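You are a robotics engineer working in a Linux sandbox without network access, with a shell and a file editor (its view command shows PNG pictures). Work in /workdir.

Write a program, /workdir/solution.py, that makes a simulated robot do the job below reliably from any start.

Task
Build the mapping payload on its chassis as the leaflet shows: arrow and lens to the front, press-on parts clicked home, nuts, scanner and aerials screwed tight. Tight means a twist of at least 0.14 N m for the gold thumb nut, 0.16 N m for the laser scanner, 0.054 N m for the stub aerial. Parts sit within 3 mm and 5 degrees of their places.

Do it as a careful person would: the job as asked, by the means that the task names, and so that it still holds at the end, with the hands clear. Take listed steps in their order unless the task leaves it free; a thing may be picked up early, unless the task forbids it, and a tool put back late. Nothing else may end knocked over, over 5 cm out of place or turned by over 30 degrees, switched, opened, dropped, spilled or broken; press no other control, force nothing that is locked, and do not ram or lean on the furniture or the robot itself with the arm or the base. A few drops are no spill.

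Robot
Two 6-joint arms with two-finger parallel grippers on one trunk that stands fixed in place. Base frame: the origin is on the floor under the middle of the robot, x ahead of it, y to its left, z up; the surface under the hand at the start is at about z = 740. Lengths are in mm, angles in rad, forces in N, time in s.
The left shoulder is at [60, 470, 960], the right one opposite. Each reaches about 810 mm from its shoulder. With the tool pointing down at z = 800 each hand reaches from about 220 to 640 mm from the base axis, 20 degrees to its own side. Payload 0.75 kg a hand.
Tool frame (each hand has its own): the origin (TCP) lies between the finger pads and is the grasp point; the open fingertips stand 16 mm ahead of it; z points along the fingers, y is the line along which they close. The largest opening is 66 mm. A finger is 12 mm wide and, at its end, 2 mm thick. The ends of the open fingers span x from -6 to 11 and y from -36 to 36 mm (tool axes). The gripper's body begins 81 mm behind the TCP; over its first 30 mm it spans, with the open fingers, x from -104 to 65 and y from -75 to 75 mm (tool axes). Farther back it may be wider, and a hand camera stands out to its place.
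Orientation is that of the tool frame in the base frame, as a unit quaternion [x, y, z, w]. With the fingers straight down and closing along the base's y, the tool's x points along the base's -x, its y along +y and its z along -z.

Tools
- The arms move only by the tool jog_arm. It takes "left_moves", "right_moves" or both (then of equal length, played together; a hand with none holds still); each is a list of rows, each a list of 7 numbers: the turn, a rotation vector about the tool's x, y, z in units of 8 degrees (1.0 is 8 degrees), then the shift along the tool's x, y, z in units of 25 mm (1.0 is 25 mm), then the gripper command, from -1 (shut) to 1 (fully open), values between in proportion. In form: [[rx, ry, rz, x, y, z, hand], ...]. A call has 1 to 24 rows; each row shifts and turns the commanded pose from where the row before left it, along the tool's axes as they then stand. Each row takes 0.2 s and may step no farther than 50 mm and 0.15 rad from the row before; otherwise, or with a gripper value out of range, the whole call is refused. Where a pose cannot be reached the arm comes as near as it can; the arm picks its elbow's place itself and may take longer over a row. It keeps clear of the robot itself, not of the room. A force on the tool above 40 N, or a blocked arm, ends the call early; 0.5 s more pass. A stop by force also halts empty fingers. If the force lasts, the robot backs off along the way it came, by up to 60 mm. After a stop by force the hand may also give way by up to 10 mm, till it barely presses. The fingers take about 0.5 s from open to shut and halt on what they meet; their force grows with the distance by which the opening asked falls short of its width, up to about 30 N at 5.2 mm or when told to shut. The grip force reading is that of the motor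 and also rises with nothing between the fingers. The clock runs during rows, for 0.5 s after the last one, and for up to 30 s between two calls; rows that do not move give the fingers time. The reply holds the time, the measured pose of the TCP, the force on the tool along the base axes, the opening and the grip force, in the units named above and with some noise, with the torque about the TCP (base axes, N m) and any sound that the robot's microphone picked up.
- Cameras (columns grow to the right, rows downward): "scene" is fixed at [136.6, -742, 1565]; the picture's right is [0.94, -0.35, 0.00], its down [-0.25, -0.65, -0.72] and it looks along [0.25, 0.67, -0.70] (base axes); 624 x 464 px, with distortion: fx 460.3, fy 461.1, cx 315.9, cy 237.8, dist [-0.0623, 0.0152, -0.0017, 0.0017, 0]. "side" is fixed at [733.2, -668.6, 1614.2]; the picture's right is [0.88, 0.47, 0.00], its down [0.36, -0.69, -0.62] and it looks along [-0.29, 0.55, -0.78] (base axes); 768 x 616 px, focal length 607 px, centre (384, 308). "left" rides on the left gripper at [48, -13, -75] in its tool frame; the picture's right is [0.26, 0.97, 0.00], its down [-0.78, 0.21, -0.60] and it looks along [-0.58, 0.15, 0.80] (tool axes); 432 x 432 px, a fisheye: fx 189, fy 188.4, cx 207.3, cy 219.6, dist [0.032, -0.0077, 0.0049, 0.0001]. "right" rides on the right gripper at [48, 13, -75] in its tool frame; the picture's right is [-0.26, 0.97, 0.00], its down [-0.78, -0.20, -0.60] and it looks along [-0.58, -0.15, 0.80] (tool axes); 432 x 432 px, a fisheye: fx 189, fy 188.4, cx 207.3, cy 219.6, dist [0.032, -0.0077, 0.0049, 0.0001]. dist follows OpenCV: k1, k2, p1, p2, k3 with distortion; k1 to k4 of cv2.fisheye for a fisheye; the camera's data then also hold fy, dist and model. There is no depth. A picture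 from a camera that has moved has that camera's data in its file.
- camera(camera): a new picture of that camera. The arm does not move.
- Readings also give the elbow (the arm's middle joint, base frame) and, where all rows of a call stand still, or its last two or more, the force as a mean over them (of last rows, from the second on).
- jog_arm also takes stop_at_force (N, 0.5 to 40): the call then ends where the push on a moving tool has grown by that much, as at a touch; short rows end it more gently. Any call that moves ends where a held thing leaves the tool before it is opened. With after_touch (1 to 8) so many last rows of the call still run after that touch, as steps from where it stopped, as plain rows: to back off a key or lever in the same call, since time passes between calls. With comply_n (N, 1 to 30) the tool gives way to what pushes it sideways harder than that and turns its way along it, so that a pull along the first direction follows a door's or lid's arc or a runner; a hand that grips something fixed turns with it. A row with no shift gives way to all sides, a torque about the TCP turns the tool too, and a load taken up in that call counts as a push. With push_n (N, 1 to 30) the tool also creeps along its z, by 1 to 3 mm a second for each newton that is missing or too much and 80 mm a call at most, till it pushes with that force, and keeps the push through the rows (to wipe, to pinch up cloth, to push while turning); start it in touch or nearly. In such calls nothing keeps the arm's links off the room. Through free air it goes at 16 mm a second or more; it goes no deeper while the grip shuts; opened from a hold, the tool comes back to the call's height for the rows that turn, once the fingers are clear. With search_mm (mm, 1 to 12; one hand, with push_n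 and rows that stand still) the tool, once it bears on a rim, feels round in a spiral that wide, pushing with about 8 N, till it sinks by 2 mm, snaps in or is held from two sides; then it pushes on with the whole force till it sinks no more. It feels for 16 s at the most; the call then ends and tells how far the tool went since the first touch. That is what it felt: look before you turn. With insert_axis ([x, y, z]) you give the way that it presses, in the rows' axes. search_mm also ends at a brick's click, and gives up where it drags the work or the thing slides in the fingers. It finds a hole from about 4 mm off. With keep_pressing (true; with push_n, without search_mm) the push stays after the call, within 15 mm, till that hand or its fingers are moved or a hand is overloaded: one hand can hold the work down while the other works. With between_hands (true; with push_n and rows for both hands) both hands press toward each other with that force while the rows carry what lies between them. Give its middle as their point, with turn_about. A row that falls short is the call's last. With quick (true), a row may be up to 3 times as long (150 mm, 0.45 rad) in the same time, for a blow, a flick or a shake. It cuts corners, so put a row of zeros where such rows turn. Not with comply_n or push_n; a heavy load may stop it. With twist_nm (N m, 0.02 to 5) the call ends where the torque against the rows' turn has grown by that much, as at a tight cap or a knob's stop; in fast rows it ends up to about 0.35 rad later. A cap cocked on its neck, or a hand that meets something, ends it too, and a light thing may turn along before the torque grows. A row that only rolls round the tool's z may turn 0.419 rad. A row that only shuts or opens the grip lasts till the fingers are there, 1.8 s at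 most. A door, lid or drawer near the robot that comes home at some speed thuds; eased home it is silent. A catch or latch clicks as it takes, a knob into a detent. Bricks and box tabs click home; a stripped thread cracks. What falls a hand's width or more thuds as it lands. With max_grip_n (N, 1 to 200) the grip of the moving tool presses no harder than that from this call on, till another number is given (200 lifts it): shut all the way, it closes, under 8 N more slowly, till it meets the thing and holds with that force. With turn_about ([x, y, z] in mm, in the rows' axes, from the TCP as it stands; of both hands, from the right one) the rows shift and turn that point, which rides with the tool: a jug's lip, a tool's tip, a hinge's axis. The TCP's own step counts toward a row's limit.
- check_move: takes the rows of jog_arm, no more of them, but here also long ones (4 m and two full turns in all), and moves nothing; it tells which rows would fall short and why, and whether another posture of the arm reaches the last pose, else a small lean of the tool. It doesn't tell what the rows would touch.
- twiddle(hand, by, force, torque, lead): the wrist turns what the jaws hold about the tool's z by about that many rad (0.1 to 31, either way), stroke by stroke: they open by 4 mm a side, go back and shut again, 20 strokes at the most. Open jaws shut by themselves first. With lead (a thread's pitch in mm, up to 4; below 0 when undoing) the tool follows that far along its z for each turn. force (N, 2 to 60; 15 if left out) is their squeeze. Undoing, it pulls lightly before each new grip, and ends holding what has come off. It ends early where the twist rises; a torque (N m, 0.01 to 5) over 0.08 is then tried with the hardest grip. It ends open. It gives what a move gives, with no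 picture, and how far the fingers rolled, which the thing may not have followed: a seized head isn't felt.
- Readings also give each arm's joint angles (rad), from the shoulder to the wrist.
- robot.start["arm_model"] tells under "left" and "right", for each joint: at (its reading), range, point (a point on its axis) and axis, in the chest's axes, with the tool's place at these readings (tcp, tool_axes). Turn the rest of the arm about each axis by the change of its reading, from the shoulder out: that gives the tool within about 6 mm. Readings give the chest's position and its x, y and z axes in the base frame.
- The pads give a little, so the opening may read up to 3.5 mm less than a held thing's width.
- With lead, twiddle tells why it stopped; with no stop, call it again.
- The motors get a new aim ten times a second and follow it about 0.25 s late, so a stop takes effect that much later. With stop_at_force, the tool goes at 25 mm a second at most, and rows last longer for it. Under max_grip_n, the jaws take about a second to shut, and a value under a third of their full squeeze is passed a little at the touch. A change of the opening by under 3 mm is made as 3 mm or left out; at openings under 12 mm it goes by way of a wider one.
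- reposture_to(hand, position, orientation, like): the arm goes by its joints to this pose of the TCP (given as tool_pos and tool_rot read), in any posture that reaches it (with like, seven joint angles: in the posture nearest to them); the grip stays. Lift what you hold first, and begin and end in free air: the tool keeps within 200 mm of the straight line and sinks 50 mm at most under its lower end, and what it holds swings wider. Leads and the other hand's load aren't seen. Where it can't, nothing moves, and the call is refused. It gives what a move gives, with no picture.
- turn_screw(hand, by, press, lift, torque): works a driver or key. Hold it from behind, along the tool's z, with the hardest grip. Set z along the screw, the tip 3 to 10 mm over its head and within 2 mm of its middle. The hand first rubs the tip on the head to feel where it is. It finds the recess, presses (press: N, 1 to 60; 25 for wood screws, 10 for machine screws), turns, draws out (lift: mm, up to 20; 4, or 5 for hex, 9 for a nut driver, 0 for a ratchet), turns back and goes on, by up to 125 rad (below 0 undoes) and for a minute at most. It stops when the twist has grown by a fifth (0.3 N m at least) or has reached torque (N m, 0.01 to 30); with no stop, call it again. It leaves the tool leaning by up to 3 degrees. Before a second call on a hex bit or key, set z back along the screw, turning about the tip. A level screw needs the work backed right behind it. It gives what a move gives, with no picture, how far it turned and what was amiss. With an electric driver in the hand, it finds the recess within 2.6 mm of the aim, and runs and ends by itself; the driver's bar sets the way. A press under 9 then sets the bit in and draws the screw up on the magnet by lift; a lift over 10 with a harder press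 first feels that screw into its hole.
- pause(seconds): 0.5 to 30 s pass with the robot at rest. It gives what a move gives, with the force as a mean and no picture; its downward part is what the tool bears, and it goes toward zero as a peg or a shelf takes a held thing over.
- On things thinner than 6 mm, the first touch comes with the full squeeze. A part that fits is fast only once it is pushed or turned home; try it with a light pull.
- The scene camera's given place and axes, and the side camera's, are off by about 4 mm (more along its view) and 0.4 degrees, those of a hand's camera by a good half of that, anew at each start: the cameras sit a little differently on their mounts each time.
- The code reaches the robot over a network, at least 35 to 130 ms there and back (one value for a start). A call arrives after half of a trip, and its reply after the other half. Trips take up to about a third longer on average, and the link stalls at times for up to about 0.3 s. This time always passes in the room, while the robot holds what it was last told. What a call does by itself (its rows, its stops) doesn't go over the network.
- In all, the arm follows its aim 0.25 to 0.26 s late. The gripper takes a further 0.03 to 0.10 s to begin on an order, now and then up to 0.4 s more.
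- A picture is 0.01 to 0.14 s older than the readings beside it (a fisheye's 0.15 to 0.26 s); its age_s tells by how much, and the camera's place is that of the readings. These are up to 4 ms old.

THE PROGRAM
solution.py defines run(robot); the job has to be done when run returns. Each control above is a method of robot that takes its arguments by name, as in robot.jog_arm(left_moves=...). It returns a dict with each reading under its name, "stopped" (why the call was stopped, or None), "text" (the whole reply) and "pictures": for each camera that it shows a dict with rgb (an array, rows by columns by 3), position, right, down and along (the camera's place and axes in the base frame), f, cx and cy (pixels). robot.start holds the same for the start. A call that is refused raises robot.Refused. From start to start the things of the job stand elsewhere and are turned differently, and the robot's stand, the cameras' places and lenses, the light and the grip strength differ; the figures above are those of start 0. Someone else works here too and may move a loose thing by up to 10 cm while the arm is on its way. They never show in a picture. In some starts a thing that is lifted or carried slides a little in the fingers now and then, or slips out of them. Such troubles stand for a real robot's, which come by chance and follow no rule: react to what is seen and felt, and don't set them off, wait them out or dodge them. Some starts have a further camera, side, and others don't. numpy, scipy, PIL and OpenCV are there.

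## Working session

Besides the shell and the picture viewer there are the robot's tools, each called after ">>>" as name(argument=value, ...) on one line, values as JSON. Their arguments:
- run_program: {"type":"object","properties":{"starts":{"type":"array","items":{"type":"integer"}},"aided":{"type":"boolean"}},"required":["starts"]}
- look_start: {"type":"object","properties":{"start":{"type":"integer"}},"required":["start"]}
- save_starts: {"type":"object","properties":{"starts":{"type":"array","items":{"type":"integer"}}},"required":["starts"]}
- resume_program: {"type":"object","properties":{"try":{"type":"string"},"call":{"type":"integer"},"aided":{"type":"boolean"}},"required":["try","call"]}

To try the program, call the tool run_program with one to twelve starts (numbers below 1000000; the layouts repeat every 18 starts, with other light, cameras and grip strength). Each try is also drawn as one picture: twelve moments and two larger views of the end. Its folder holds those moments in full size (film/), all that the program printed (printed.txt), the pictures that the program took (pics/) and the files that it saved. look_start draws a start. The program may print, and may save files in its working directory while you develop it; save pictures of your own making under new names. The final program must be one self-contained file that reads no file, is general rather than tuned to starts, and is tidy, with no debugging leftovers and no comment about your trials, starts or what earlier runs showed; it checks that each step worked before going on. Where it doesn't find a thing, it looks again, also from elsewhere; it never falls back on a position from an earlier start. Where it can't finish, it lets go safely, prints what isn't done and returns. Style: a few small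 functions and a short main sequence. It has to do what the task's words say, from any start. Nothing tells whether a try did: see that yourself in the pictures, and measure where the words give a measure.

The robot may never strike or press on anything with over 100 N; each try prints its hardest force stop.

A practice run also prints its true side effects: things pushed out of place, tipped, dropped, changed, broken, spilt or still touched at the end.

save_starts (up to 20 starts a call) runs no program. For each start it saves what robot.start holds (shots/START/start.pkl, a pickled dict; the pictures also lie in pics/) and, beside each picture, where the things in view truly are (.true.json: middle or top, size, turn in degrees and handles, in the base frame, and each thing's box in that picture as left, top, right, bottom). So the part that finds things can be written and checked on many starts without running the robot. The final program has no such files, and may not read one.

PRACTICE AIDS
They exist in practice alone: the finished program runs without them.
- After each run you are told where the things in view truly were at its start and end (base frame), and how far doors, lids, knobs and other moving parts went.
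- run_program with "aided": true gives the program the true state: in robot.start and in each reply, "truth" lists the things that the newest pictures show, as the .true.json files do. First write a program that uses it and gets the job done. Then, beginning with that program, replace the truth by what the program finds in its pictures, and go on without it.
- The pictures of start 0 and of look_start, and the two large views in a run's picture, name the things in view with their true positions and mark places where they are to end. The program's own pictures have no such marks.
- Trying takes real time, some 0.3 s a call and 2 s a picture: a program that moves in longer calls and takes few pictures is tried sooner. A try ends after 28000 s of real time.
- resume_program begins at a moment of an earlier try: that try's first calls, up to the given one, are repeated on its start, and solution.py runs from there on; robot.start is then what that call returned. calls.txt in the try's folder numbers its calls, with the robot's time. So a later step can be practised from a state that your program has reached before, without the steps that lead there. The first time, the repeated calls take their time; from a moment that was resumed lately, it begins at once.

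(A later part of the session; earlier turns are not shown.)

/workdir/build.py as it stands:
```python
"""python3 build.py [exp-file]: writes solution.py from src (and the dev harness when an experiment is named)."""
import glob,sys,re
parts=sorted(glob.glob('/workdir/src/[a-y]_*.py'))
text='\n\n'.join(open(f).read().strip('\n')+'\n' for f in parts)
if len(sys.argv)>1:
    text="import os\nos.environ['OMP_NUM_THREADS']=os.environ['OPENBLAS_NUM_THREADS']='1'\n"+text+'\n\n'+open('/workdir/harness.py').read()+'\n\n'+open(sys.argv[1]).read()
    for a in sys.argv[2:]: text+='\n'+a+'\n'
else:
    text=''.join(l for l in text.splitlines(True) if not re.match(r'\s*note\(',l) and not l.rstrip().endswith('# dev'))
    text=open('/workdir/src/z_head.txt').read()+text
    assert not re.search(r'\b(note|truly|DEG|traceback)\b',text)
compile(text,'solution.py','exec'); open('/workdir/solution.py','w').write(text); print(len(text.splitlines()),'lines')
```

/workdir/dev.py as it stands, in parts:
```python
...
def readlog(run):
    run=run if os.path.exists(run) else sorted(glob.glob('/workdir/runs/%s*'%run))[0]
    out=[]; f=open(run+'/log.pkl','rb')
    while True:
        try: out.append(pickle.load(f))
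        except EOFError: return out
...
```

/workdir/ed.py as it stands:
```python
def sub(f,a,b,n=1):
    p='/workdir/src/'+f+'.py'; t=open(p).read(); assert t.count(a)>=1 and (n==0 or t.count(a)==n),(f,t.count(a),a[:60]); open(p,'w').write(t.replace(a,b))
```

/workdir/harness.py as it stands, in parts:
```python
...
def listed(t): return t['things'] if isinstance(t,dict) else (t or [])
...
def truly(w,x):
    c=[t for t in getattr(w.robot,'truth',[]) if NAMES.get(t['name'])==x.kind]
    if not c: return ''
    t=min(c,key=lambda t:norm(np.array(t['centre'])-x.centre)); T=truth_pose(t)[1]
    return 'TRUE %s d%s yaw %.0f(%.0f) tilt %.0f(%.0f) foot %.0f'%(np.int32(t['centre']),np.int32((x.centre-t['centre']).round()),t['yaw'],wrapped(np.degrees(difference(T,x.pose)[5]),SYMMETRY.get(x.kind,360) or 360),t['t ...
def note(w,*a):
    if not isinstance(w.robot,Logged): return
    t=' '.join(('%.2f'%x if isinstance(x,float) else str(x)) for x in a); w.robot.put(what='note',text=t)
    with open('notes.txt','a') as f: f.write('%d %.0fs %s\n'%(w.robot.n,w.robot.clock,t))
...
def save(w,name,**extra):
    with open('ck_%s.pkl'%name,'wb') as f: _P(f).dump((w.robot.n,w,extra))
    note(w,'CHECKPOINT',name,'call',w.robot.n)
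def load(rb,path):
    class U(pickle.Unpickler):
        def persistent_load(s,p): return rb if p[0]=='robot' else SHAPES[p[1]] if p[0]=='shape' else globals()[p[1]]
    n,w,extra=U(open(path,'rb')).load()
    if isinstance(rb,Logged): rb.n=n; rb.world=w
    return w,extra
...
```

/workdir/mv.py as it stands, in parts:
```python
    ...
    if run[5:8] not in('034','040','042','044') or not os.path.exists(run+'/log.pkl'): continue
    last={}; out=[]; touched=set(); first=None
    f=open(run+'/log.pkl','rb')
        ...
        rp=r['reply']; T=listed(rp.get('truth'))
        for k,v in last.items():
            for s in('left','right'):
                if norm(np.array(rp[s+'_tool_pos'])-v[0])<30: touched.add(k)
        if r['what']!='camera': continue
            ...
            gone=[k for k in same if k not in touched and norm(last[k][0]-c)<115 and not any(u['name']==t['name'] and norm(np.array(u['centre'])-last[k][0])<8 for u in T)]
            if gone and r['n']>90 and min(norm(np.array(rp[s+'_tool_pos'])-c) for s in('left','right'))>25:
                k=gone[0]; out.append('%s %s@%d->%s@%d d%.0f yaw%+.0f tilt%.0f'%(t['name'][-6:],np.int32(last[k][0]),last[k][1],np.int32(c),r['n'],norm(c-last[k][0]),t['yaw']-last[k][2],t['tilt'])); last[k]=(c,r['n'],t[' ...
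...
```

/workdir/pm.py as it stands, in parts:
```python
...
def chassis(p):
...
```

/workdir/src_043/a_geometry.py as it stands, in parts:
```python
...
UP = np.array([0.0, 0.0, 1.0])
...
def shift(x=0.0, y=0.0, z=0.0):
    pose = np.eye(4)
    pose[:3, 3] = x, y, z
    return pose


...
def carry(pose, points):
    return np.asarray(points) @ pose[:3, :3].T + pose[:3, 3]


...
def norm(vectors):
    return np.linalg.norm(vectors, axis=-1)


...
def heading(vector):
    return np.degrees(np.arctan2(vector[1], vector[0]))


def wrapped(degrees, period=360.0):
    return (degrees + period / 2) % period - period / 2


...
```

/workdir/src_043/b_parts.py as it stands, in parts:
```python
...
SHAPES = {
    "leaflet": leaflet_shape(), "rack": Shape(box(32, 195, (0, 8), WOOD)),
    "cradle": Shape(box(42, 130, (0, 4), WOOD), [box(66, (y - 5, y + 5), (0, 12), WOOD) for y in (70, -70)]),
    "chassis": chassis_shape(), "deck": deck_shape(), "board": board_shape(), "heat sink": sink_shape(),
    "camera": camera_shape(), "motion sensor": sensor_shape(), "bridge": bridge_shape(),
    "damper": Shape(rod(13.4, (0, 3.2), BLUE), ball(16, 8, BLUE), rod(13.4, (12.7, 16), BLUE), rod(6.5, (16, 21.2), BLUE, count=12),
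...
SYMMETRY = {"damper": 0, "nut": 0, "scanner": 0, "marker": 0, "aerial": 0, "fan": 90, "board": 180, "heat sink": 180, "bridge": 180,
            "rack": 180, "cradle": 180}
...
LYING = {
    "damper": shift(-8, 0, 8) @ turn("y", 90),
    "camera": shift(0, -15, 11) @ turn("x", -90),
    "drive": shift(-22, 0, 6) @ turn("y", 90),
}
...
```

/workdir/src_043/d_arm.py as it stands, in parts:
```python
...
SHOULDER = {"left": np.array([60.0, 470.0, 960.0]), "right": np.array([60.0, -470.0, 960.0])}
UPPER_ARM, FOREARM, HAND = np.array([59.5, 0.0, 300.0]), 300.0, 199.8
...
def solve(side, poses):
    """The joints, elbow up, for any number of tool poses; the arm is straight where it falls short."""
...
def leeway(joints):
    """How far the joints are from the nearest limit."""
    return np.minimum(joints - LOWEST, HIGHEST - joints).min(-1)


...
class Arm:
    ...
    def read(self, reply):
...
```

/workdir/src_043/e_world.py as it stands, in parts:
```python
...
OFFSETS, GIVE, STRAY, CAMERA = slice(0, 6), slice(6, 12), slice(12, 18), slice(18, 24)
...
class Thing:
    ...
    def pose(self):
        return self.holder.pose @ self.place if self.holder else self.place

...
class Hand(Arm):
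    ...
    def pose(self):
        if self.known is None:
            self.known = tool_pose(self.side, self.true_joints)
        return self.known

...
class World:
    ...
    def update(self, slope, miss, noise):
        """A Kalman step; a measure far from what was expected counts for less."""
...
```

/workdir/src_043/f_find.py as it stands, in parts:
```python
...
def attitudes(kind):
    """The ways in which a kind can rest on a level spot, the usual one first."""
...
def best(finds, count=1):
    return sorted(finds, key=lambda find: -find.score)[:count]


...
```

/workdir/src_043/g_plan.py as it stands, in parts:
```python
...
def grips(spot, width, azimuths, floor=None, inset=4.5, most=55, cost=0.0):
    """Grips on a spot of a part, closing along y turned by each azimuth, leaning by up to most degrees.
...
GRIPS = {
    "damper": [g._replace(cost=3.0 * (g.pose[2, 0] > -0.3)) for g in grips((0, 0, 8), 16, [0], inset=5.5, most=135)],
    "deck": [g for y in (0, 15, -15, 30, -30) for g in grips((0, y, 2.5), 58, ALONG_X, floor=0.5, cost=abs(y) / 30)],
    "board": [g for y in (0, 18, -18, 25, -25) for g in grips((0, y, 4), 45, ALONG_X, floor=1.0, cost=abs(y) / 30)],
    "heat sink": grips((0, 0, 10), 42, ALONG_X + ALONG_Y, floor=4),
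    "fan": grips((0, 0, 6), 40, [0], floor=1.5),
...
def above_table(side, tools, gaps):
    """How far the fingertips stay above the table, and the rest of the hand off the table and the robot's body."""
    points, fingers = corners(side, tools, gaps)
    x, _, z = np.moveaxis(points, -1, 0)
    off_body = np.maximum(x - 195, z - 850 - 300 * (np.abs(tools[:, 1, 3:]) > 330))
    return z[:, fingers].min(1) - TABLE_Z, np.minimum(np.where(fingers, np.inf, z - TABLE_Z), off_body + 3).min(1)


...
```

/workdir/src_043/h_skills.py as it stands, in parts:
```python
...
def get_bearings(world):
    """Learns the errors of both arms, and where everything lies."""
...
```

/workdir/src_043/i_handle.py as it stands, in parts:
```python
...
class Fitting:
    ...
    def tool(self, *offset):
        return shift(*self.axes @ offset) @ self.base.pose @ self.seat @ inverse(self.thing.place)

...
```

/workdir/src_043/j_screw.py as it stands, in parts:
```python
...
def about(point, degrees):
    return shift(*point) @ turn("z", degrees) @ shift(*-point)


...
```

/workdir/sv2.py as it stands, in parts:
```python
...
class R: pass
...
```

```bash
cd /workdir && python3 - <<'E'
s=open('mv.py').read()
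s=s.replace("        for k,v in last.items():\n","        tool.update({s:np.array(rp[s+'_tool_pos']) for s in('left','right') if s+'_tool_pos' in rp})\n        for k,v in last.items():\n").replace("for s in('left','right'):\n                if norm(np.array(rp[s+'_tool_pos'])","for s in tool:\n                if norm(tool[s]").replace("norm(np.array(rp[s+'_tool_pos'])-c) for s in('left','right')","norm(tool[s]-c) for s in tool").replace("first=None","tool={}")
open('mv.py','w').write(s)
E
timeout 560 python3 mv.py
```

```text
034_start58 ll fan [433 360 746]@127->[492 427 746]@130 d89 yaw+3 tilt0;  board [502   5 823]@441->[502   5 808]@443 d15 yaw+0 tilt1
034_start59 bridge [ 580 -388  767]@655->[ 578 -388  790]@658 d23 yaw-1 tilt1
034_start61 r deck [599 397 779]@417->[608 397 800]@420 d23 yaw+10 tilt20; r deck [465 435 790]@423->[467 434 771]@430 d19 yaw+0 tilt0
034_start62 r deck [450  55 842]@431->[452  54 829]@433 d13 yaw+0 tilt0; r deck [452  54 829]@433->[454  51 814]@440 d15 yaw+0 tilt1
034_start65 r deck [619 170 780]@386->[617 169 805]@389 d25 yaw+1 tilt5; r deck [ 452 -146  845]@392->[ 451 -145  826]@394 d19 yaw+0 tilt0; r deck [ 451 -145  826]@394->[ 455 -149  816]@401 d11 yaw+0 tilt1
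034_start66 damper [396  29 748]@135->[386  -8 748]@138 d38 yaw-62 tilt89; damper [386  -8 748]@138->[364 -54 748]@141 d51 yaw+1 tilt90; r deck [626 202 783]@408->[625 223 809]@412 d33 yaw+0 tilt2
034_start67 bridge [ 567 -165  767]@591->[ 569 -166  795]@594 d28 yaw+0 tilt0
034_start68 r deck [501   6 842]@364->[500   4 825]@366 d17 yaw+0 tilt1; bridge [ 623 -327  767]@609->[ 622 -327  793]@612 d26 yaw+0 tilt1
034_start69 damper [304 -82 751]@271->[252  -1 751]@278 d96 yaw+2 tilt0; r deck [602  95 771]@389->[601  97 796]@392 d25 yaw+0 tilt1; r deck [302 -58 787]@395->[303 -62 771]@402 d17 yaw+0 tilt0
034_start70 r deck [731 248 777]@401->[730 247 801]@404 d24 yaw+0 tilt6; r deck [300  38 785]@409->[304  40 771]@416 d15 yaw+1 tilt0;  board [551 -52 823]@499->[551 -55 809]@501 d14 yaw+0 tilt0
034_start73 r deck [564  70 779]@352->[549 101 784]@357 d35 yaw+12 tilt6; r deck [549 101 784]@357->[529 106 793]@361 d22 yaw+18 tilt35; r deck [529 106 793]@361->[510 112 807]@365 d24 yaw+11 tilt50
034_start75 r deck [699 217 780]@346->[700 218 798]@349 d18 yaw+2 tilt20; r deck [364   4 787]@353->[363   0 771]@360 d17 yaw-4 tilt0; r deck [548  -6 843]@408->[550  -5 824]@410 d19 yaw+0 tilt0
040_start78 damper [466 101 802]@131->[471 101 791]@133 d12 yaw+0 tilt2; damper [471 101 791]@133->[474  96 778]@142 d14 yaw+0 tilt1; damper [429 202 766]@201->[428 201 748]@208 d18 yaw+0 tilt92
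040_start79 r deck [599 397 779]@360->[613 397 801]@363 d26 yaw+13 tilt17; r deck [459 446 790]@366->[464 435 771]@373 d23 yaw-9 tilt0
040_start82 r deck [549   2 842]@435->[550   4 825]@437 d17 yaw+0 tilt0; r deck [550   4 825]@437->[555   0 814]@447 d13 yaw+0 tilt0;  board [407 -51 748]@467->[407 -51 776]@470 d28 yaw-1 tilt0
040_start83 r deck [619 170 780]@394->[618 171 805]@397 d25 yaw+0 tilt5; r deck [ 451 -143  838]@400->[ 450 -145  828]@402 d10 yaw+0 tilt0; r deck [ 450 -145  828]@402->[ 455 -149  814]@410 d15 yaw+0 tilt0
040_start84 r deck [626 202 783]@418->[626 217 784]@421 d15 yaw-1 tilt2; r deck [626 217 784]@421->[626 229 784]@423 d12 yaw+1 tilt2; r deck [626 229 784]@423->[626 230 813]@425 d29 yaw+0 tilt2
040_start88 damper [260 -21 751]@264->[234 -81 752]@271 d65 yaw-10 tilt1;  board [280  60 748]@515->[282  61 776]@518 d28 yaw-1 tilt0;  board [550 -53 820]@521->[551 -55 808]@523 d12 yaw+0 tilt0
040_start89 r deck [659 197 783]@361->[658 198 806]@364 d23 yaw+0 tilt1; r deck [280 118 791]@368->[281 117 771]@375 d20 yaw+0 tilt0;  board [317  99 748]@455->[317 100 779]@458 d31 yaw+0 tilt0
040_start90 r deck [596 382 779]@334->[593 384 804]@337 d25 yaw+1 tilt17; r deck [440 401 789]@340->[440 403 771]@347 d18 yaw+0 tilt0; ll fan [565 511 746]@485->[509 454 746]@488 d80 yaw+0 tilt0
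040_start91 r deck [564  70 779]@390->[564  78 780]@393 d8 yaw+5 tilt1; r deck [564  78 780]@393->[564  87 779]@395 d9 yaw+6 tilt2; r deck [564  87 779]@395->[564  98 780]@397 d11 yaw+1 tilt2
040_start93 damper [449 -40 748]@93->[417  -1 748]@96 d50 yaw-217 tilt90; r deck [699 217 780]@350->[703 219 799]@353 d20 yaw+4 tilt21; r deck [381  53 792]@357->[389  63 831]@360 d41 yaw-1 tilt34
042_start60 damper [469 100 808]@137->[469 100 789]@139 d19 yaw+0 tilt1; damper [469 100 789]@139->[474  97 778]@147 d12 yaw+0 tilt3; damper [433 101 807]@175->[432 100 792]@177 d15 yaw+0 tilt2
042_start63 damper [720 309 748]@231->[782 315 748]@234 d62 yaw-80 tilt90
042_start64 damper [254  -5 751]@349->[316   9 751]@356 d64 yaw+21 tilt1; damper [316   9 751]@356->[339  14 751]@361 d24 yaw-1 tilt0; r deck [550   6 840]@541->[551   5 827]@543 d13 yaw+0 tilt0
042_start71 r deck [659 197 783]@357->[656 197 808]@360 d25 yaw+0 tilt1; r deck [283 121 790]@364->[298 119 771]@371 d24 yaw-12 tilt0;  board [319  99 748]@451->[319 101 778]@454 d30 yaw+0 tilt1
042_start72  board [295 274 748]@338->[355 235 748]@341 d72 yaw+2 tilt0; bridge [ 611 -342  767]@641->[ 612 -343  795]@644 d28 yaw+0 tilt0
042_start74  board [450 -46 824]@425->[451 -46 808]@427 d16 yaw+0 tilt0
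042_start76 t sink [299  47 749]@393->[345 136 749]@399 d100 yaw+16 tilt0
042_start77 damper [308 -96 748]@175->[ 234 -110  748]@181 d75 yaw+292 tilt90; bridge [ 580 -388  767]@687->[ 580 -387  795]@690 d28 yaw-1 tilt1
042_start80 bridge [ 714 -199  767]@674->[ 712 -198  793]@677 d26 yaw+0 tilt1
042_start85 damper [405 242 748]@222->[468 212 748]@224 d70 yaw-155 tilt90;  board [451 -44 824]@415->[451 -44 806]@417 d18 yaw+0 tilt0
042_start86 bridge [ 623 -327  767]@630->[ 623 -327  795]@633 d28 yaw+0 tilt0
042_start87 damper [608 255 748]@195->[662 252 748]@198 d54 yaw-82 tilt90; r deck [602  95 771]@378->[601  97 796]@381 d25 yaw+0 tilt1; r deck [301 -60 788]@384->[304 -61 771]@391 d17 yaw+0 tilt0
044_start100 damper [463 174 778]@163->[457 274 748]@175 d105 yaw+241 tilt90; r deck [550   3 843]@469->[551   3 827]@471 d16 yaw+0 tilt0; r deck [551   3 827]@471->[555   0 814]@478 d14 yaw+0 tilt0
044_start101 damper [293 -81 779]@278->[ 236 -120  748]@290 d76 yaw+6 tilt90; r deck [619 170 780]@411->[619 172 806]@414 d26 yaw+1 tilt5; r deck [ 451 -144  843]@417->[ 453 -145  827]@419 d16 yaw+0 tilt0
044_start104 bridge [ 623 -327  767]@633->[ 625 -327  795]@636 d28 yaw+0 tilt1
044_start106  board [340 122 748]@487->[342 124 779]@490 d31 yaw+0 tilt0;  board [549 -56 821]@493->[550 -54 808]@495 d13 yaw+0 tilt0;  board [550 -54 808]@495->[554 -51 796]@503 d13 yaw+0 tilt0
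044_start107 r deck [659 197 783]@370->[658 198 806]@373 d23 yaw+0 tilt1; r deck [282 118 789]@377->[281 116 771]@384 d18 yaw+0 tilt0;  board [322  99 748]@508->[323  99 776]@511 d28 yaw-1 tilt0
044_start110 damper [312  39 781]@114->[337 118 748]@128 d89 yaw+297 tilt90; r deck [451 -44 842]@435->[450 -44 825]@437 d17 yaw+0 tilt1;  board [452 -45 822]@476->[451 -45 807]@478 d15 yaw+0 tilt0
044_start94 damper [474 162 748]@101->[543 189 748]@105 d74 yaw+187 tilt89;  board [500   4 824]@375->[501   4 807]@377 d17 yaw+0 tilt1
044_start96 damper [473  99 811]@162->[470 101 790]@164 d21 yaw+1 tilt3; damper [470 101 790]@164->[474  97 779]@173 d12 yaw-1 tilt7; damper [431 101 809]@203->[433 103 790]@205 d19 yaw+0 tilt1
044_start97 damper [397 507 748]@167->[358 455 748]@172 d65 yaw+210 tilt90; r deck [599 397 779]@386->[598 396 804]@389 d25 yaw+0 tilt20; r deck [463 435 790]@392->[465 435 771]@399 d19 yaw-1 tilt0
044_start98 damper [337  28 748]@310->[258  58 748]@313 d85 yaw+195 tilt90; bridge [ 714 -199  767]@649->[ 715 -200  793]@652 d26 yaw+0 tilt1
044_start99 r deck [500  57 840]@466->[500  55 828]@468 d12 yaw+0 tilt0
```

```bash
cd /workdir && cat > r2.py <<'E'
from sv2 import *
def lean(T): return np.degrees(np.arccos(-T[2,2]))
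for run in sys.argv[1:]:
  w,ex=load(R(),'runs/%s/ck_step3.pkl'%run)
  x=[t for t in w.things if t.kind=='damper' and t not in w.built][0]
  c=np.array([645,7,748.])+np.r_[w.chassis.pose[:2,3]-[505,0],0]*0
  for h in w.hands:
    res=[]
    for inset in (6,3,0,-2,-5,-10):
        gs=grips(c,16,range(0,360,5),inset=inset,most=65); T=np.array([g.pose for g in gs]); J=solve(h.side,T)-h.errors[OFFSETS]
        ok=(norm(T[:,:3,3]-HAND*T[:,:3,2]-SHOULDER[h.side])<606); tips,body=above_table(h.side,T,np.full(len(T),25.))
        sp=np.where(ok&(body>3),leeway(J),-9); k=sp.argmax(); res.append('%d: %.3f(l%.0f)'%(inset,sp[k],lean(T[k])))
    print(run,h.side,h.errors[OFFSETS][1:3]*1000,w.chassis.pose[:2,3],' '.join(res))
E
python3 r2.py 044_start104 042_start86 044_start94 040_start90; sed -n 1,110p src/e_world.py
```

```text
044_start104 left [-7.65  6.59] [501.15  -3.4 ] 6: -0.094(l55) 3: -0.076(l55) 0: -0.059(l55) -2: -0.049(l55) -5: -0.038(l60) -10: -0.017(l55)
044_start104 right [ 4.96 -5.69] [501.15  -3.4 ] 6: -0.137(l55) 3: -0.115(l55) 0: -0.095(l55) -2: -0.082(l55) -5: -0.063(l55) -10: -0.037(l55)
042_start86 left [-9.16  7.61] [502.34  -2.76] 6: -0.095(l55) 3: -0.077(l55) 0: -0.060(l55) -2: -0.050(l55) -5: -0.039(l60) -10: -0.018(l55)
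042_start86 right [-4.29  4.89] [502.34  -2.76] 6: -0.146(l55) 3: -0.124(l55) 0: -0.104(l55) -2: -0.091(l55) -5: -0.073(l55) -10: -0.047(l55)
044_start94 left [-4.06 -5.62] [509.12  -0.99] 6: -0.090(l55) 3: -0.072(l55) 0: -0.055(l55) -2: -0.044(l55) -5: -0.031(l60) -10: -0.009(l55)
044_start94 right [ 1.17 -8.34] [509.12  -0.99] 6: -0.141(l55) 3: -0.119(l55) 0: -0.099(l55) -2: -0.086(l55) -5: -0.067(l55) -10: -0.038(l55)
040_start90 left [-14.48   8.39] [502.09  -1.94] 6: -0.101(l55) 3: -0.083(l55) 0: -0.065(l55) -2: -0.054(l55) -5: -0.039(l55) -10: -0.018(l60)
040_start90 right [-21.71  20.88] [502.09  -1.94] 6: -0.164(l55) 3: -0.142(l55) 0: -0.121(l55) -2: -0.109(l55) -5: -0.090(l55) -10: -0.061(l55)
# ----------------------------------------------------------------------------
# What the robot believes: one Kalman filter over the arms' errors and all poses
# ----------------------------------------------------------------------------

OFFSETS, GIVE, STRAY, CAMERA = slice(0, 6), slice(6, 12), slice(12, 18), slice(18, 24)
STRAY_SPREAD = np.array([0.001, 0.0012, 0.0015, 0.003, 0.003, 0.003])
ARM_SPREAD = np.r_[[0.015, 0.015, 0.02, 0.04, 0.035, 0.04], [0, 0.001, 0.002, 0.008, 0.008, 0], STRAY_SPREAD, [2.2] * 3, [0.004] * 3]
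CHANCE = np.random.default_rng(1).normal(size=(1500, 6))


def spread(across, height, tilt, yaw):
    """The covariance of a pose from its errors in mm and degrees."""
    return np.diag([across, across, height, *np.radians([tilt, tilt, yaw])]) ** 2


def both(rotation):
    return np.kron(np.eye(2), rotation[:3, :3])


def lever(arm):
    """Carries a small motion from one point of a body to another, arm away."""
    out = np.eye(6)
    out[:3, 3:] = np.cross(np.eye(3), arm).T
    return out


class Thing:
    """Something on the table, or in a hand; then its place is kept in the tool frame."""

    def __init__(self, kind, slot):
        self.kind, self.place, self.slot = kind, shift(400, 0, TABLE_Z), slot
        self.holder, self.lost, self.setbacks, self.turns = None, True, 0, 0.0

    @property
    def shape(self):
        return squashed_damper(max(round(self.holder.gap), 9)) if self.holder and self.kind == "damper" else SHAPES[self.kind]

    @property
    def pose(self):
        return self.holder.pose @ self.place if self.holder else self.place

    @property
    def centre(self):
        return carry(self.pose, self.shape.centre)


class Hand(Arm):
    """An arm with what the pictures have shown of its errors."""

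    def __init__(self, robot, side, slot):
        self.slot, self.errors, self.load = slot, np.zeros(24), None
        super().__init__(robot, side)
        self.seen_at = self.joints.copy()

    def error(self, joints):
        return self.errors[OFFSETS] + self.errors[GIVE] * weight_torques(self.side, joints) + self.errors[STRAY]

    def read(self, reply):
        super().read(reply)
        self.known = None

    def send(self, aims, **options):
        gap = self.gap
        super().send(aims, **options)
        if self.load and self.gap < min(1.5, gap / 2):
            thing = self.load
            thing.place, thing.holder, thing.lost, self.load = thing.pose, None, True, None
            raise Setback(f"the {thing.kind} slipped out of the fingers")

    @property
    def true_joints(self):
        return self.joints + self.error(self.joints)

    @property
    def pose(self):
        if self.known is None:
            self.known = tool_pose(self.side, self.true_joints)
        return self.known

    def joints_for(self, pose):
        joints = solve(self.side, pose)
        return joints - self.error(joints)


def located(picture, scene, index, doubt):
    """Fits a thing of the scene to the picture within its doubt: pose, quality, and the weighted edge equations."""
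    shape, guess = scene[index]
    edges = Edges(picture, scene, index, 120)
    if len(edges.points) < 10:
        return guess, 0.0, None, None
    points, _, normals, gain = edges.placed(guess)
    slope = np.c_[gain, np.cross(points - guess[:3, 3], gain)]
    blur = np.sqrt(((slope @ doubt) * slope).sum(1).mean())
    starts = [guess]
    if blur > 2:
        steps = CHANCE[:int(min(40 * blur ** 2, 1500))] @ np.linalg.cholesky(doubt).T
        moved = points[:, None] + steps[:, :3] + np.cross(steps[:, 3:], (points - guess[:3, 3])[:, None])
        pixels = picture.project(moved)
        rises = sum(picture.colours(pixels, image) * normals[:, None, k:k + 1] for k, image in enumerate(picture.slopes))
        starts += [nudged(guess, steps[k]) for k in np.argsort(-edges.likeness(rises).mean(0))[:3]]
    fits = [settled(picture, scene, index, start, doubt, blur > 1) for start in starts]
    return max(fits, key=lambda fit: fit[1])


def settled(picture, scene, index, pose, doubt, wide):
    shape, guess = scene[index]
    pull, scene = np.linalg.inv(doubt), list(scene)
    for reach, widths in [(6, (3, 2, 1.4)), (3, (1.4, 1, 0.7)), (2, (0.7, 0.6))][0 if wide else 1:]:
        scene[index] = shape, pose
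        edges = Edges(picture, scene, index, int(np.clip(6 * shape.radius, 150, 450)))
```

```bash
cd /workdir && cat > e14.py <<'E'
def experiment(rb):
    rb.n=BASE[round(rb.start['clock'])>400]
    w=World(rb); rb.world=w; get_bearings(w)
    for x in w.things: note(w,'stock',x.kind,'LOST' if x.lost else '',x.centre,truly(w,x))
    save(w,'stock',step=0)
BASE=[117,408]
E
python3 build.py e14.py; tail -8 runs/045_start212/calls.txt; sed -n 110,290p src/e_world.py
```

```text
2510 lines
401 591.3 s reposture_to
402 594.4 s jog_arm
403 594.5 s camera
404 598.4 s jog_arm
405 600.3 s jog_arm
406 601.1 s reposture_to
407 606.5 s jog_arm
408 607.8 s jog_arm
        edges = Edges(picture, scene, index, int(np.clip(6 * shape.radius, 150, 450)))
        if len(edges.points) < 10:
            return pose, 0.0, None, None
        points, pixels, normals, gain = edges.placed(pose)
        places, weights = edges.search(pixels, normals, reach)
        slope, step = np.c_[gain, np.cross(points - pose[:3, 3], gain)], np.zeros(6)
        for width in np.repeat(widths, 2):
            offsets, trust = matched(places, weights, slope @ step, width)
            weight = trust / (width ** 2 + (0.25 * norm(gain)) ** 2) / 3
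            firm = (slope.T * weight) @ slope
            step = np.linalg.solve(firm + pull, (slope.T * weight) @ offsets + pull @ difference(pose, guess))
        pose = nudged(pose, step)
    return pose, trust.mean(), firm, (slope.T * weight) @ (offsets - slope @ step)


class World:
    def __init__(self, robot):
        self.robot, self.things, self.built, self.table = robot, [], [], None
        self.hands = [Hand(robot, side, slice(24 * i, 24 * i + 24)) for i, side in enumerate(SHOULDER)]
        self.doubt = np.diag(np.tile(ARM_SPREAD, 2) ** 2 + 1e-14)
        self.chassis, self.whims = self.add("chassis"), np.random.default_rng(2)

    def add(self, kind):
        """A further thing, which has yet to be found."""
        self.things.append(Thing(kind, slice(len(self.doubt), len(self.doubt) + 6)))
        self.doubt = np.pad(self.doubt, (0, 6))
        return self.things[-1]

    def reset(self, thing, pose, doubt, holder=None):
        """Starts anew with a thing at this pose in the base frame, on its own or held."""
        frame = inverse(holder.pose) if holder else np.eye(4)
        thing.place, thing.holder, thing.lost = frame @ pose, holder, False
        self.doubt[thing.slot], self.doubt[:, thing.slot] = 0, 0
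        self.doubt[thing.slot, thing.slot] = both(frame) @ doubt @ both(frame).T

    def attach(self, thing, base, seat, doubt):
        """Fixes a thing at its seat on another, so that what is seen of one tells of both."""
        self.reset(thing, base.pose @ seat, doubt)
        link = lever(thing.pose[:3, 3] - base.pose[:3, 3])
        shared = link @ self.doubt[base.slot]
        self.doubt[thing.slot] += shared
        self.doubt[:, thing.slot] += shared.T
        self.doubt[thing.slot, thing.slot] += shared[:, base.slot] @ link.T

    def loosen(self, thing, slide, swivel):
        """Allows for a held part having slid (mm) and swivelled (degrees) between the pads."""
        link = lever(thing.place[:3, 3] - PAD)
        self.doubt[thing.slot, thing.slot] += link @ np.diag([slide, 0.1 * slide, slide, *np.radians(swivel * np.array([0.25, 1, 0.25]))]) ** 2 @ link.T

    def hand_slope(self, hand, point):
        """How a point that rides on a hand moves with the filter's state."""
        slope = np.zeros((6, len(self.doubt)))
        joints = jacobian(hand.side, hand.true_joints, point)
        slope[:, hand.slot][:, :18] = np.c_[joints, joints * weight_torques(hand.side, hand.joints), joints]
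        return slope

    def thing_slope(self, thing):
        slope = self.hand_slope(thing.holder, thing.pose[:3, 3]) if thing.holder else np.zeros((6, len(self.doubt)))
        slope[:, thing.slot] = both(thing.holder.pose) if thing.holder else np.eye(6)
        return slope

    def camera_slope(self, hand, point):
        slope = self.hand_slope(hand, point)
        slope[:, hand.slot][:, CAMERA] = lever(point - self.camera_pose(hand)[:3, 3]) @ both(hand.pose)
        return slope

    @staticmethod
    def camera_pose(hand):
        return hand.pose @ nudged(MOUNT[hand.side], hand.errors[CAMERA])

    def forget_stray(self):
        """The play in the joints is drawn anew as they move."""
        for hand in self.hands:
            kept = np.exp(-np.abs(hand.joints - hand.seen_at).max() / 0.3 - 0.01)
            slots = np.arange(len(self.doubt))[hand.slot][STRAY]
            self.doubt[slots] *= kept
            self.doubt[:, slots] *= kept
            self.doubt[slots, slots] += (1 - kept ** 2) * STRAY_SPREAD ** 2
            hand.errors[STRAY] *= kept
            hand.seen_at, hand.known = hand.joints.copy(), None

    def shoot(self, hand):
        reply = self.robot.camera(camera=hand.side)
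        picture = Picture(reply["pictures"][hand.side])
        hand.listen(reply)
        hand.joints = solve(hand.side, picture.pose @ inverse(MOUNT[hand.side]))
        self.forget_stray()
        picture.hand, picture.pose = hand, self.camera_pose(hand)
        picture.balance(self.scene(hand))
        picture.moment = [(each.joints.copy(), each.gap) for each in self.hands]
        return picture

    @contextlib.contextmanager
    def recalled(self, picture):
        """For a while, the hands are thought to be where they were when a picture was taken."""
        def place(moment):
            for hand, (joints, gap) in zip(self.hands, moment):
                hand.joints, hand.gap = joints, gap
            self.forget_stray()

        now = [(hand.joints, hand.gap) for hand in self.hands]
        place(picture.moment)
        picture.pose = self.camera_pose(picture.hand)
        yield
        place(now)

    @property
    def clicks(self):
        """The parts that have snapped home since the step began, less those that popped out."""
        return sum(hand.clicks for hand in self.hands)

    @property
    def known(self):
        return [thing for thing in self.things if not thing.lost]

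    def scene(self, hand):
        """The things that are known, then the looking hand's fingers, then the other hand."""
        other = self.hands[hand is self.hands[0]]
        return ([(thing.shape, thing.pose) for thing in self.known]
                + [(fingers_shape(round(hand.gap * 2) / 2), hand.pose), (hand_shape(other.side, round(other.gap)), other.pose)])

    def fit(self, picture, thing, start=None, learn=True):
        """Finds a thing (None: the fingers) near where it is believed to be, or near start, and learns from it. Returns the quality."""
        if thing and thing.lost:
            return 0.0
        hand, scene = picture.hand, self.scene(picture.hand)
        picture.pose = self.camera_pose(hand)
        index = self.known.index(thing) if thing else len(scene) - 2
        shape, pose = scene[index]
        slope = (self.thing_slope(thing) if thing else self.hand_slope(hand, pose[:3, 3])) - self.camera_slope(hand, pose[:3, 3])
        sight = carry(pose, shape.centre) - picture.pose[:3, 3]
        floor = spread(0.12, 0.12, 9 / shape.radius, 7 / shape.radius)
        floor[:3, :3] += np.outer(sight, sight) * ((0.1 + 0.001 * norm(sight)) / shape.radius) ** 2
        if start is None:
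            found = located(picture, scene, index, slope @ self.doubt @ slope.T + floor)
        else:
            scene[index] = shape, start
            found = located(picture, scene, index, spread(7, 7, 2.5, 3))
        fitted, quality, firm, rest = found
        if not learn or quality < (0.18 if thing and thing.holder else 0.3):
            return quality
        sizes, axes = np.linalg.eigh(firm + 1e-6 * np.eye(6))
        root = (axes * np.sqrt(sizes)).T
        self.update(root @ slope, root @ difference(pose, fitted) + axes.T @ rest / np.sqrt(sizes), np.eye(6) + root @ floor @ root.T)
        return quality

    def fit_load(self, picture, thing):
        """Fits a held part, far from its last place in the fingers if it suits the picture better there."""
        self.loosen(thing, 0.8, 2)
        kept, near = self.doubt.copy(), self.fit(picture, thing, learn=False)
        self.loosen(thing, 4, 12)
        far = self.fit(picture, thing, learn=False)
        note(self, "load", near, far)
        if far < near + 0.06:
            self.doubt = kept
        return self.fit(picture, thing)

    def update(self, slope, miss, noise):
        """A Kalman step; a measure far from what was expected counts for less."""
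        expected = slope @ self.doubt @ slope.T
        surprise = miss @ np.linalg.solve(expected + noise, miss)
        self.surprise = surprise  # dev
        gain = np.linalg.solve(expected + noise * max(1, surprise / 12), slope @ self.doubt).T
        change = gain @ miss
        self.doubt -= gain @ slope @ self.doubt
        self.doubt = (self.doubt + self.doubt.T) / 2
        for hand in self.hands:
            hand.errors += change[hand.slot]
            hand.known = None
        for thing in self.things:
            thing.place = nudged(thing.place, change[thing.slot])
```

>>> resume_program(try="045_start213", call=117, aided=true)

```text
start 213: the program ran to its end; ended at 352 s after 93 calls; force stops 0; side effects: none; picture: runs/046_start213/film.png
truly, at the start (base frame, mm): sensor deck middle [602.0, 95.0, 771.0], turned 80.0 degrees; red heat sink middle [569.0, 364.0, 749.0], turned -95.0 degrees; orange motion sensor middle [388.0, 282.0, 750.0], turned 8.0 degrees; blue bridge middle [457.0, -257.0, 767.0], turned -116.0 degrees; blue damper middle [397.0, 199.0, 748.0], turned 132.0 degrees; blue damper middle [327.0, 19.0, 748.0], turned 173.0 degrees; blue damper middle [608.0, 255.0, 748.0], turned 147.0 degrees; blue damper middle [471.0, 404.0, 748.0], turned 108.0 degrees; computer board middle [272.0, 420.0, 748.0], turned 168.0 degrees; small fan middle [216.0, 297.0, 746.0], turned -149.0 degrees; white camera middle [495.0, -467.0, 751.0], turned -89.0 degrees; gold thumb nut middle [273.0, -314.0, 746.0], turned -17.0 degrees; gold thumb nut middle [399.0, -363.0, 746.0], turned -92.0 degrees; laser scanner middle [298.0, -415.0, 766.0], turned -124.0 degrees; red data drive middle [356.0, -246.0, 746.0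], turned 57.0 degrees; stub aerial middle [472.0, -351.0, 787.0], turned -90.0 degrees
truly, at the end (base frame, mm): sensor deck middle [602.0, 95.0, 771.0], turned 80.0 degrees; red heat sink middle [569.0, 364.0, 749.0], turned -95.0 degrees; orange motion sensor middle [388.0, 282.0, 750.0], turned 8.0 degrees; blue bridge middle [395.0, -265.0, 766.0], turned -107.0 degrees; blue damper middle [397.0, 199.0, 748.0], turned 132.0 degrees; blue damper middle [327.0, 19.0, 748.0], turned 173.0 degrees; blue damper middle [608.0, 255.0, 748.0], turned 147.0 degrees; blue damper middle [471.0, 404.0, 748.0], turned 108.0 degrees; computer board middle [272.0, 420.0, 748.0], turned 168.0 degrees; small fan middle [216.0, 297.0, 746.0], turned -149.0 degrees; white camera middle [495.0, -467.0, 751.0], turned -89.0 degrees; gold thumb nut middle [273.0, -314.0, 746.0], turned -17.0 degrees; gold thumb nut middle [399.0, -363.0, 746.0], turned -92.0 degrees; laser scanner middle [298.0, -415.0, 766.0], turned -124.0 degrees; red data drive middle [356.0, -246.0, 746.0], turned 57.0 degrees; stub aerial middle [472.0, -351.0, 787.0], turned -90.0 degrees
```

>>> resume_program(try="045_start212", call=408, aided=true)

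```text
start 212: the program ran to its end; ended at 746 s after 92 calls; force stops 0; side effects: none; picture: runs/047_start212/film.png
truly, at the start (base frame, mm): sensor deck middle [673.0, 316.0, 780.0], turned -32.0 degrees; red heat sink middle [316.0, 362.0, 749.0], turned -98.0 degrees; orange motion sensor middle [526.0, 203.0, 750.0], turned 75.0 degrees; blue bridge middle [623.0, -327.0, 767.0], turned 66.0 degrees; blue damper middle [561.0, 162.0, 748.0], turned -164.0 degrees; blue damper middle [655.0, 94.0, 748.0], turned 123.0 degrees; blue damper middle [509.0, 277.0, 748.0], turned -53.0 degrees; blue damper middle [389.0, 51.0, 748.0], turned 58.0 degrees; computer board middle [312.0, 239.0, 748.0], turned -165.0 degrees; small fan middle [324.0, 54.0, 746.0], turned -18.0 degrees; white camera middle [349.0, -14.0, 751.0], turned -127.0 degrees; gold thumb nut middle [369.0, -181.0, 746.0], turned -78.0 degrees; gold thumb nut middle [464.0, -406.0, 746.0], turned -92.0 degrees; laser scanner middle [396.0, -419.0, 766.0], turned -101.0 degrees; red data drive middle [395.0, -288.0, 746.0], turned 102.0 degrees; stub aerial middle [522.0, -301.0, 787.0], turned -90.0 degrees
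truly, at the end (base frame, mm): sensor deck middle [673.0, 316.0, 780.0], turned -32.0 degrees; red heat sink middle [316.0, 362.0, 749.0], turned -98.0 degrees; orange motion sensor middle [526.0, 203.0, 750.0], turned 75.0 degrees; blue bridge middle [623.0, -327.0, 767.0], turned 66.0 degrees; blue damper middle [524.0, 96.0, 777.0], turned 121.0 degrees; blue damper middle [645.0, 7.0, 748.0], turned -15.0 degrees; blue damper middle [524.0, -96.0, 777.0], turned 158.0 degrees; blue damper middle [486.0, 96.0, 777.0], turned 77.0 degrees; computer board middle [312.0, 239.0, 748.0], turned -165.0 degrees; small fan middle [324.0, 54.0, 746.0], turned -18.0 degrees; white camera middle [349.0, -14.0, 751.0], turned -127.0 degrees; gold thumb nut middle [369.0, -181.0, 746.0], turned -78.0 degrees; gold thumb nut middle [464.0, -406.0, 746.0], turned -92.0 degrees; laser scanner middle [396.0, -419.0, 766.0], turned -101.0 degrees; red data drive middle [395.0, -288.0, 746.0], turned 102.0 degrees; stub aerial middle [522.0, -301.0, 787.0], turned -90.0 degrees
```

```bash
cd /workdir; grep -E "bridge|CHECK" runs/046_start213/notes.txt; grep -E "damper|CHECK" runs/047_start212/notes.txt; cat > r3.py <<'E'
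from sv2 import *
for a in attitudes('bridge'): print(np.degrees(np.arccos(a[2,2])).round(), a[2], carry(a,SHAPES['bridge'].centre))
L=readlog('046_start213'); T=[t for r in L if 'reply' in r for t in listed(r['reply'].get('truth')) if t['name']=='blue bridge'][-1]; print(T)
w,ex=load(R(),'runs/046_start213/ck_stock.pkl'); b=[t for t in w.things if t.kind=='bridge'][0]; print(b.lost,b.pose)
w,ex=load(R(),'runs/047_start212/ck_stock.pkl'); print([h.errors[:3]*1000 for h in w.hands], w.chassis.pose[:3,3])
E
python3 r3.py
```

```text
210 352s found bridge 0.50 [ 374.   -263.35  740.  ]
210 352s stock bridge  [ 372.45 -261.52  766.51] TRUE [ 395 -265  766] d[-23   3   1] yaw -107(-1) tilt 159(0) foot 733
210 352s CHECKPOINT stock call 210
500 746s found damper 0.99 [640.92  14.56 748.  ]
500 746s found damper 0.81 [514.54  87.44 774.02]
500 746s found damper 0.80 [514.54 -93.62 773.94]
500 746s found damper 0.79 [477.44  88.54 774.01]
500 746s stock damper  [640.93   3.94 747.96] TRUE [645   7 748] d[-4 -3  0] yaw -15(97) tilt 90(90) foot 739
500 746s stock damper  [522.61  94.11 774.37] TRUE [524  96 777] d[-1 -2 -3] yaw 121(-122) tilt 0(89) foot 766
500 746s stock damper  [ 522.57 -100.68  773.79] TRUE [524 -96 777] d[-1 -5 -3] yaw 158(51) tilt 0(95) foot 766
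500 746s stock damper  [483.89  94.76 774.27] TRUE [486  96 777] d[-2 -1 -3] yaw 77(-93) tilt 0(88) foot 766
500 746s CHECKPOINT stock call 500
0.0 [0. 0. 1. 0.] [ 0.   0.  26.5]
68.0 [-0.93  0.    0.37  6.65] [ 0.    0.   16.42]
86.0 [ 0.   -1.    0.07 63.01] [ 0.    0.   64.79]
180.0 [-0.  0. -1. 53.] [ 0.   0.  26.5]
{'name': 'blue bridge', 'centre': [395.0, -265.0, 766.0], 'size': [132.0, 48.0, 54.0], 'yaw': -107.0, 'tilt': 159, 'foot_top_z': [733.0, 800.0]}
False [[   0.95    0.32   -0.    372.53]
 [  -0.32    0.95   -0.   -261.5 ]
 [   0.      0.      1.    740.01]
 [   0.      0.      0.      1.  ]]
[array([ 1.77, -7.05,  2.33]), array([18.85, -5.12,  1.74])] [501.15  -2.77 740.03]
```

```bash
cd /workdir && cat > r4.py <<'E'
from dev import *
for run in ['042_start63','042_start64','044_start100','042_start74']:
    f=open('runs/'+run+'/log.pkl','rb'); best=[]
    while True:
        try: r=pickle.load(f)
        except Exception: break
        if 'reply' in r and r.get('aims'):
            for s in('left','right'):
                if s+'_joint angles' in r['reply']: best.append((round(r['reply'][s+'_joint angles'][1],3),round(r['aims'][s][1],3),r['n']))
    print(run,sorted(best)[-5:])
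E
python3 r4.py; sed -n 95,203p src/a_geometry.py
```

```text
042_start63 [(1.148, np.float64(1.139), 365), (1.15, np.float64(1.14), 270), (1.152, np.float64(1.14), 272), (1.154, np.float64(1.144), 402), (1.154, np.float64(1.144), 404)]
042_start64 [(1.164, np.float64(1.17), 559), (1.164, np.float64(1.187), 558), (1.166, np.float64(1.087), 665), (1.166, np.float64(1.087), 673), (1.169, np.float64(1.175), 554)]
044_start100 [(1.152, np.float64(1.117), 573), (1.152, np.float64(1.162), 571), (1.157, np.float64(1.079), 130), (1.161, np.float64(1.152), 128), (1.162, np.float64(1.152), 132)]
042_start74 [(1.073, np.float64(1.021), 160), (1.107, np.float64(1.097), 153), (1.11, np.float64(0.892), 1147), (1.124, np.float64(1.117), 155), (1.124, np.float64(1.117), 157)]
        i, k = np.nonzero(face[:, None] < face[hull.neighbors])
        self.edges = np.stack([hull.simplices[i, (k + 1) % 3], hull.simplices[i, (k + 2) % 3]], 1)
        self.sides = hull.equations[np.stack([i, hull.neighbors[i, k]], 1), :3]
        self.centre = (self.points.min(0) + self.points.max(0)) / 2
        self.radius = norm(self.points - self.centre).max()

    def at(self, pose):
        return Solid(carry(pose, self.points), self.paint)


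def span(size):
    return size if isinstance(size, tuple) else (-size / 2, size / 2)


def box(x, y, z, paint):
    """Each measure is a (from, to) pair, or a length about zero."""
    return Solid(list(itertools.product(span(x), span(y), span(z))), paint)


def ring(radius, count, x=0.0, y=0.0):
    angles = np.arange(count) * 2 * np.pi / count
    return np.c_[x + radius * np.cos(angles), y + radius * np.sin(angles)]


def lathe(profile, paint, x=0.0, y=0.0, count=20):
    """A solid of revolution about z from (radius, height) pairs."""
    return Solid([(*p, z) for radius, z in profile for p in ring(radius, count, x, y)], paint)


def rod(diameter, z, paint, x=0.0, y=0.0, count=16):
    return lathe([(diameter / 2, z[0]), (diameter / 2, z[1])], paint, x, y, count)


def ball(diameter, z, paint):
    angles = np.radians(np.arange(-80, 81, 20))
    return lathe([(0.503 * diameter * np.cos(a), z + 0.503 * diameter * np.sin(a)) for a in angles], paint)


def mark(outline, z, paint):
    """A flat convex figure printed on a level face."""
    return Solid([(*p, z + 0.05) for p in outline] + [(*np.mean(outline, 0), z - 0.5)], paint)


def oblong(x, y):
    return list(itertools.product(span(x), span(y)))


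class Shape:
    def __init__(self, *groups):
        self.solids = [s for group in groups for s in (group if isinstance(group, list) else [group])]
        self.points = np.vstack([s.points for s in self.solids])
        starts = np.cumsum([0] + [len(s.points) for s in self.solids])
        self.edges = np.vstack([s.edges + start for s, start in zip(self.solids, starts)])
        self.sides = np.vstack([s.sides for s in self.solids])
        self.owner = np.concatenate([[i] * len(s.edges) for i, s in enumerate(self.solids)])
        self.sharp = (self.sides[:, 0] * self.sides[:, 1]).sum(1) < 0.77
        self.centres = np.array([s.centre for s in self.solids])
        self.radii = np.array([s.radius for s in self.solids])
        self.paints = np.array([s.paint for s in self.solids])
        self.low, self.high = self.points.min(0), self.points.max(0)
        self.centre = (self.low + self.high) / 2
        self.radius = norm(self.points - self.centre).max()

    def distance(self, points):
        """About how far each point lies outside the shape; below zero inside."""
        found = np.full(len(points), 50.0)
        near = norm(points[:, None] - self.centres) < self.radii + 15
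        for i in np.flatnonzero(near.any(0)):
            planes = self.solids[i].planes
            found[near[:, i]] = np.minimum(found[near[:, i]], (points[near[:, i]] @ planes[:, :3].T + planes[:, 3]).max(1))
        return found

    def skin(self):
        """Points a few mm apart along the edges."""
        a, b = self.points[self.edges[:, 0]], self.points[self.edges[:, 1]]
        points = np.vstack([np.linspace(p, q, int(norm(p - q) / 3) + 2) for p, q in zip(a, b)])
        outermost = np.argsort(-norm(points - self.centre))
        return points[outermost[np.unique((points[outermost] / 2.5).round(), axis=0, return_index=True)[1]]]

    def cast(self, eye, rays):
        """For each ray from eye: the distance to the first face, its solid and its normal."""
        depth, solid, normal = np.full(len(rays), np.inf), np.full(len(rays), -1), np.zeros((len(rays), 3))
        offsets = self.centres - eye
        reach = (offsets ** 2).sum(1) - self.radii ** 2
        passes = rays @ offsets.T > np.where(reach > 0, np.sqrt(np.abs(reach)), -np.inf)
        for i in np.flatnonzero(passes.any(0)):
            chosen, planes = np.flatnonzero(passes[:, i]), self.solids[i].planes
            rate = rays[chosen] @ planes[:, :3].T + 1e-12
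            cross = -(planes[:, :3] @ eye + planes[:, 3]) / rate
            entries = np.where(rate < 0, cross, -np.inf)
            face, entry = entries.argmax(1), entries.max(1)
            hit = (entry > 0) & (entry < np.where(rate > 0, cross, np.inf).min(1)) & (entry < depth[chosen])
            chosen = chosen[hit]
            depth[chosen], solid[chosen], normal[chosen] = entry[hit], i, planes[face[hit], :3]
        return depth, solid, normal

    def outline(self, eye, spacing):
        """Points on the creases and rims that face eye, spacing rad apart: their edges and places on them."""
        a, b = self.points[self.edges[:, 0]], self.points[self.edges[:, 1]]
        facing = np.einsum("ijk,ik->ij", self.sides, eye - a) > 0
        shown = np.flatnonzero((facing[:, 0] != facing[:, 1]) | (facing[:, 0] & self.sharp))
        lengths = norm(unit(a[shown] - eye) - unit(b[shown] - eye)) / spacing
        ends = np.cumsum(lengths)
        ticks = np.arange(0.5, ends[-1])
        index = np.searchsorted(ends, ticks)
        return shown[index], (ends[index] - ticks) / lengths[index]
```

```bash
cd /workdir && python3 - <<'E'
from ed import sub
sub('a_geometry','''    @functools.cached_property
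    def skin(self):''','''    @functools.cached_property
    def balance(self):
        """The centre of mass, about."""
        return np.average(self.centres, 0, [ConvexHull(solid.points).volume for solid in self.solids])

    @functools.cached_property
    def skin(self):''')
E
cat > r5.py <<'E'
from dev import *
def att2(kind):
    shape = SHAPES[kind]
    hull = ConvexHull(shape.points)
    normals = hull.equations[:, :3]
    a, b, c = shape.points[hull.simplices.T]
    areas = (normals @ normals.T > 0.9999) @ norm(np.cross(b - a, c - a))
    found = [LYING.get(kind, np.eye(4))]
    for down in [-UP, *np.eye(3), *-np.eye(3)]:
        near = normals @ down > 0.85
        normal = normals[np.argmax(areas*near)] if near.any() else -found[0][2, :3]
        period = SYMMETRY.get(kind, 360)
        if all(abs(normal[2] + other[2, 2]) > 0.3 or (period and abs(normal[2]) < 0.95 and abs(wrapped(heading(normal) - heading(-other[2]), period)) > 20)
               for other in found):
            pose = np.eye(4)
            pose[:3, :3] = Rotation.align_vectors([-UP], [normal])[0].as_matrix()
            found.append(shift(z=-carry(pose, shape.points)[:, 2].min()) @ pose)
    return [shift(*-carry(pose, shape.centre)[:2]) @ pose for pose in found]
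f=lambda A:' '.join('%.0f/%.0f'%(np.degrees(np.arccos(a[2,2].clip(-1,1))),heading(a[2])) for a in A)
for k in GRIPS: print(k,'|',f(attitudes(k)),'|',f(att2(k)))
E
python3 r5.py
```

```text
damper | 90/180 0/90 180/180 | 90/180 0/90 180/180
deck | 0/0 114/180 90/-90 180/180 114/0 90/90 | 0/0 114/180 90/-90 180/180 114/0 90/90
board | 0/0 90/180 90/-90 156/0 | 0/0 90/180 90/-90 156/180
heat sink | 0/0 90/180 119/-90 180/180 | 0/0 90/180 119/-90 180/180
fan | 0/0 90/180 180/180 | 0/0 90/180 178/-169
motion sensor | 0/0 90/180 90/-90 180/180 90/0 90/90 | 0/0 90/180 90/-90 180/180 90/0 90/90
camera | 90/-90 0/0 90/180 180/180 90/0 90/90 | 90/-90 0/0 90/180 180/180 90/0 90/90
bridge | 0/0 68/180 86/-90 180/180 | 0/0 68/180 86/-90 173/90
nut | 0/0 90/172 180/180 | 0/0 90/172 180/172
scanner | 0/0 91/-175 180/180 | 0/0 91/175 180/180
marker | 0/0 66/171 160/81 | 0/0 66/171 180/180
drive | 90/180 0/0 90/-90 180/180 90/0 90/90 | 90/180 0/0 90/-90 180/180 90/0 90/90
aerial | 0/0 90/165 180/180 | 0/0 90/165 180/180
```

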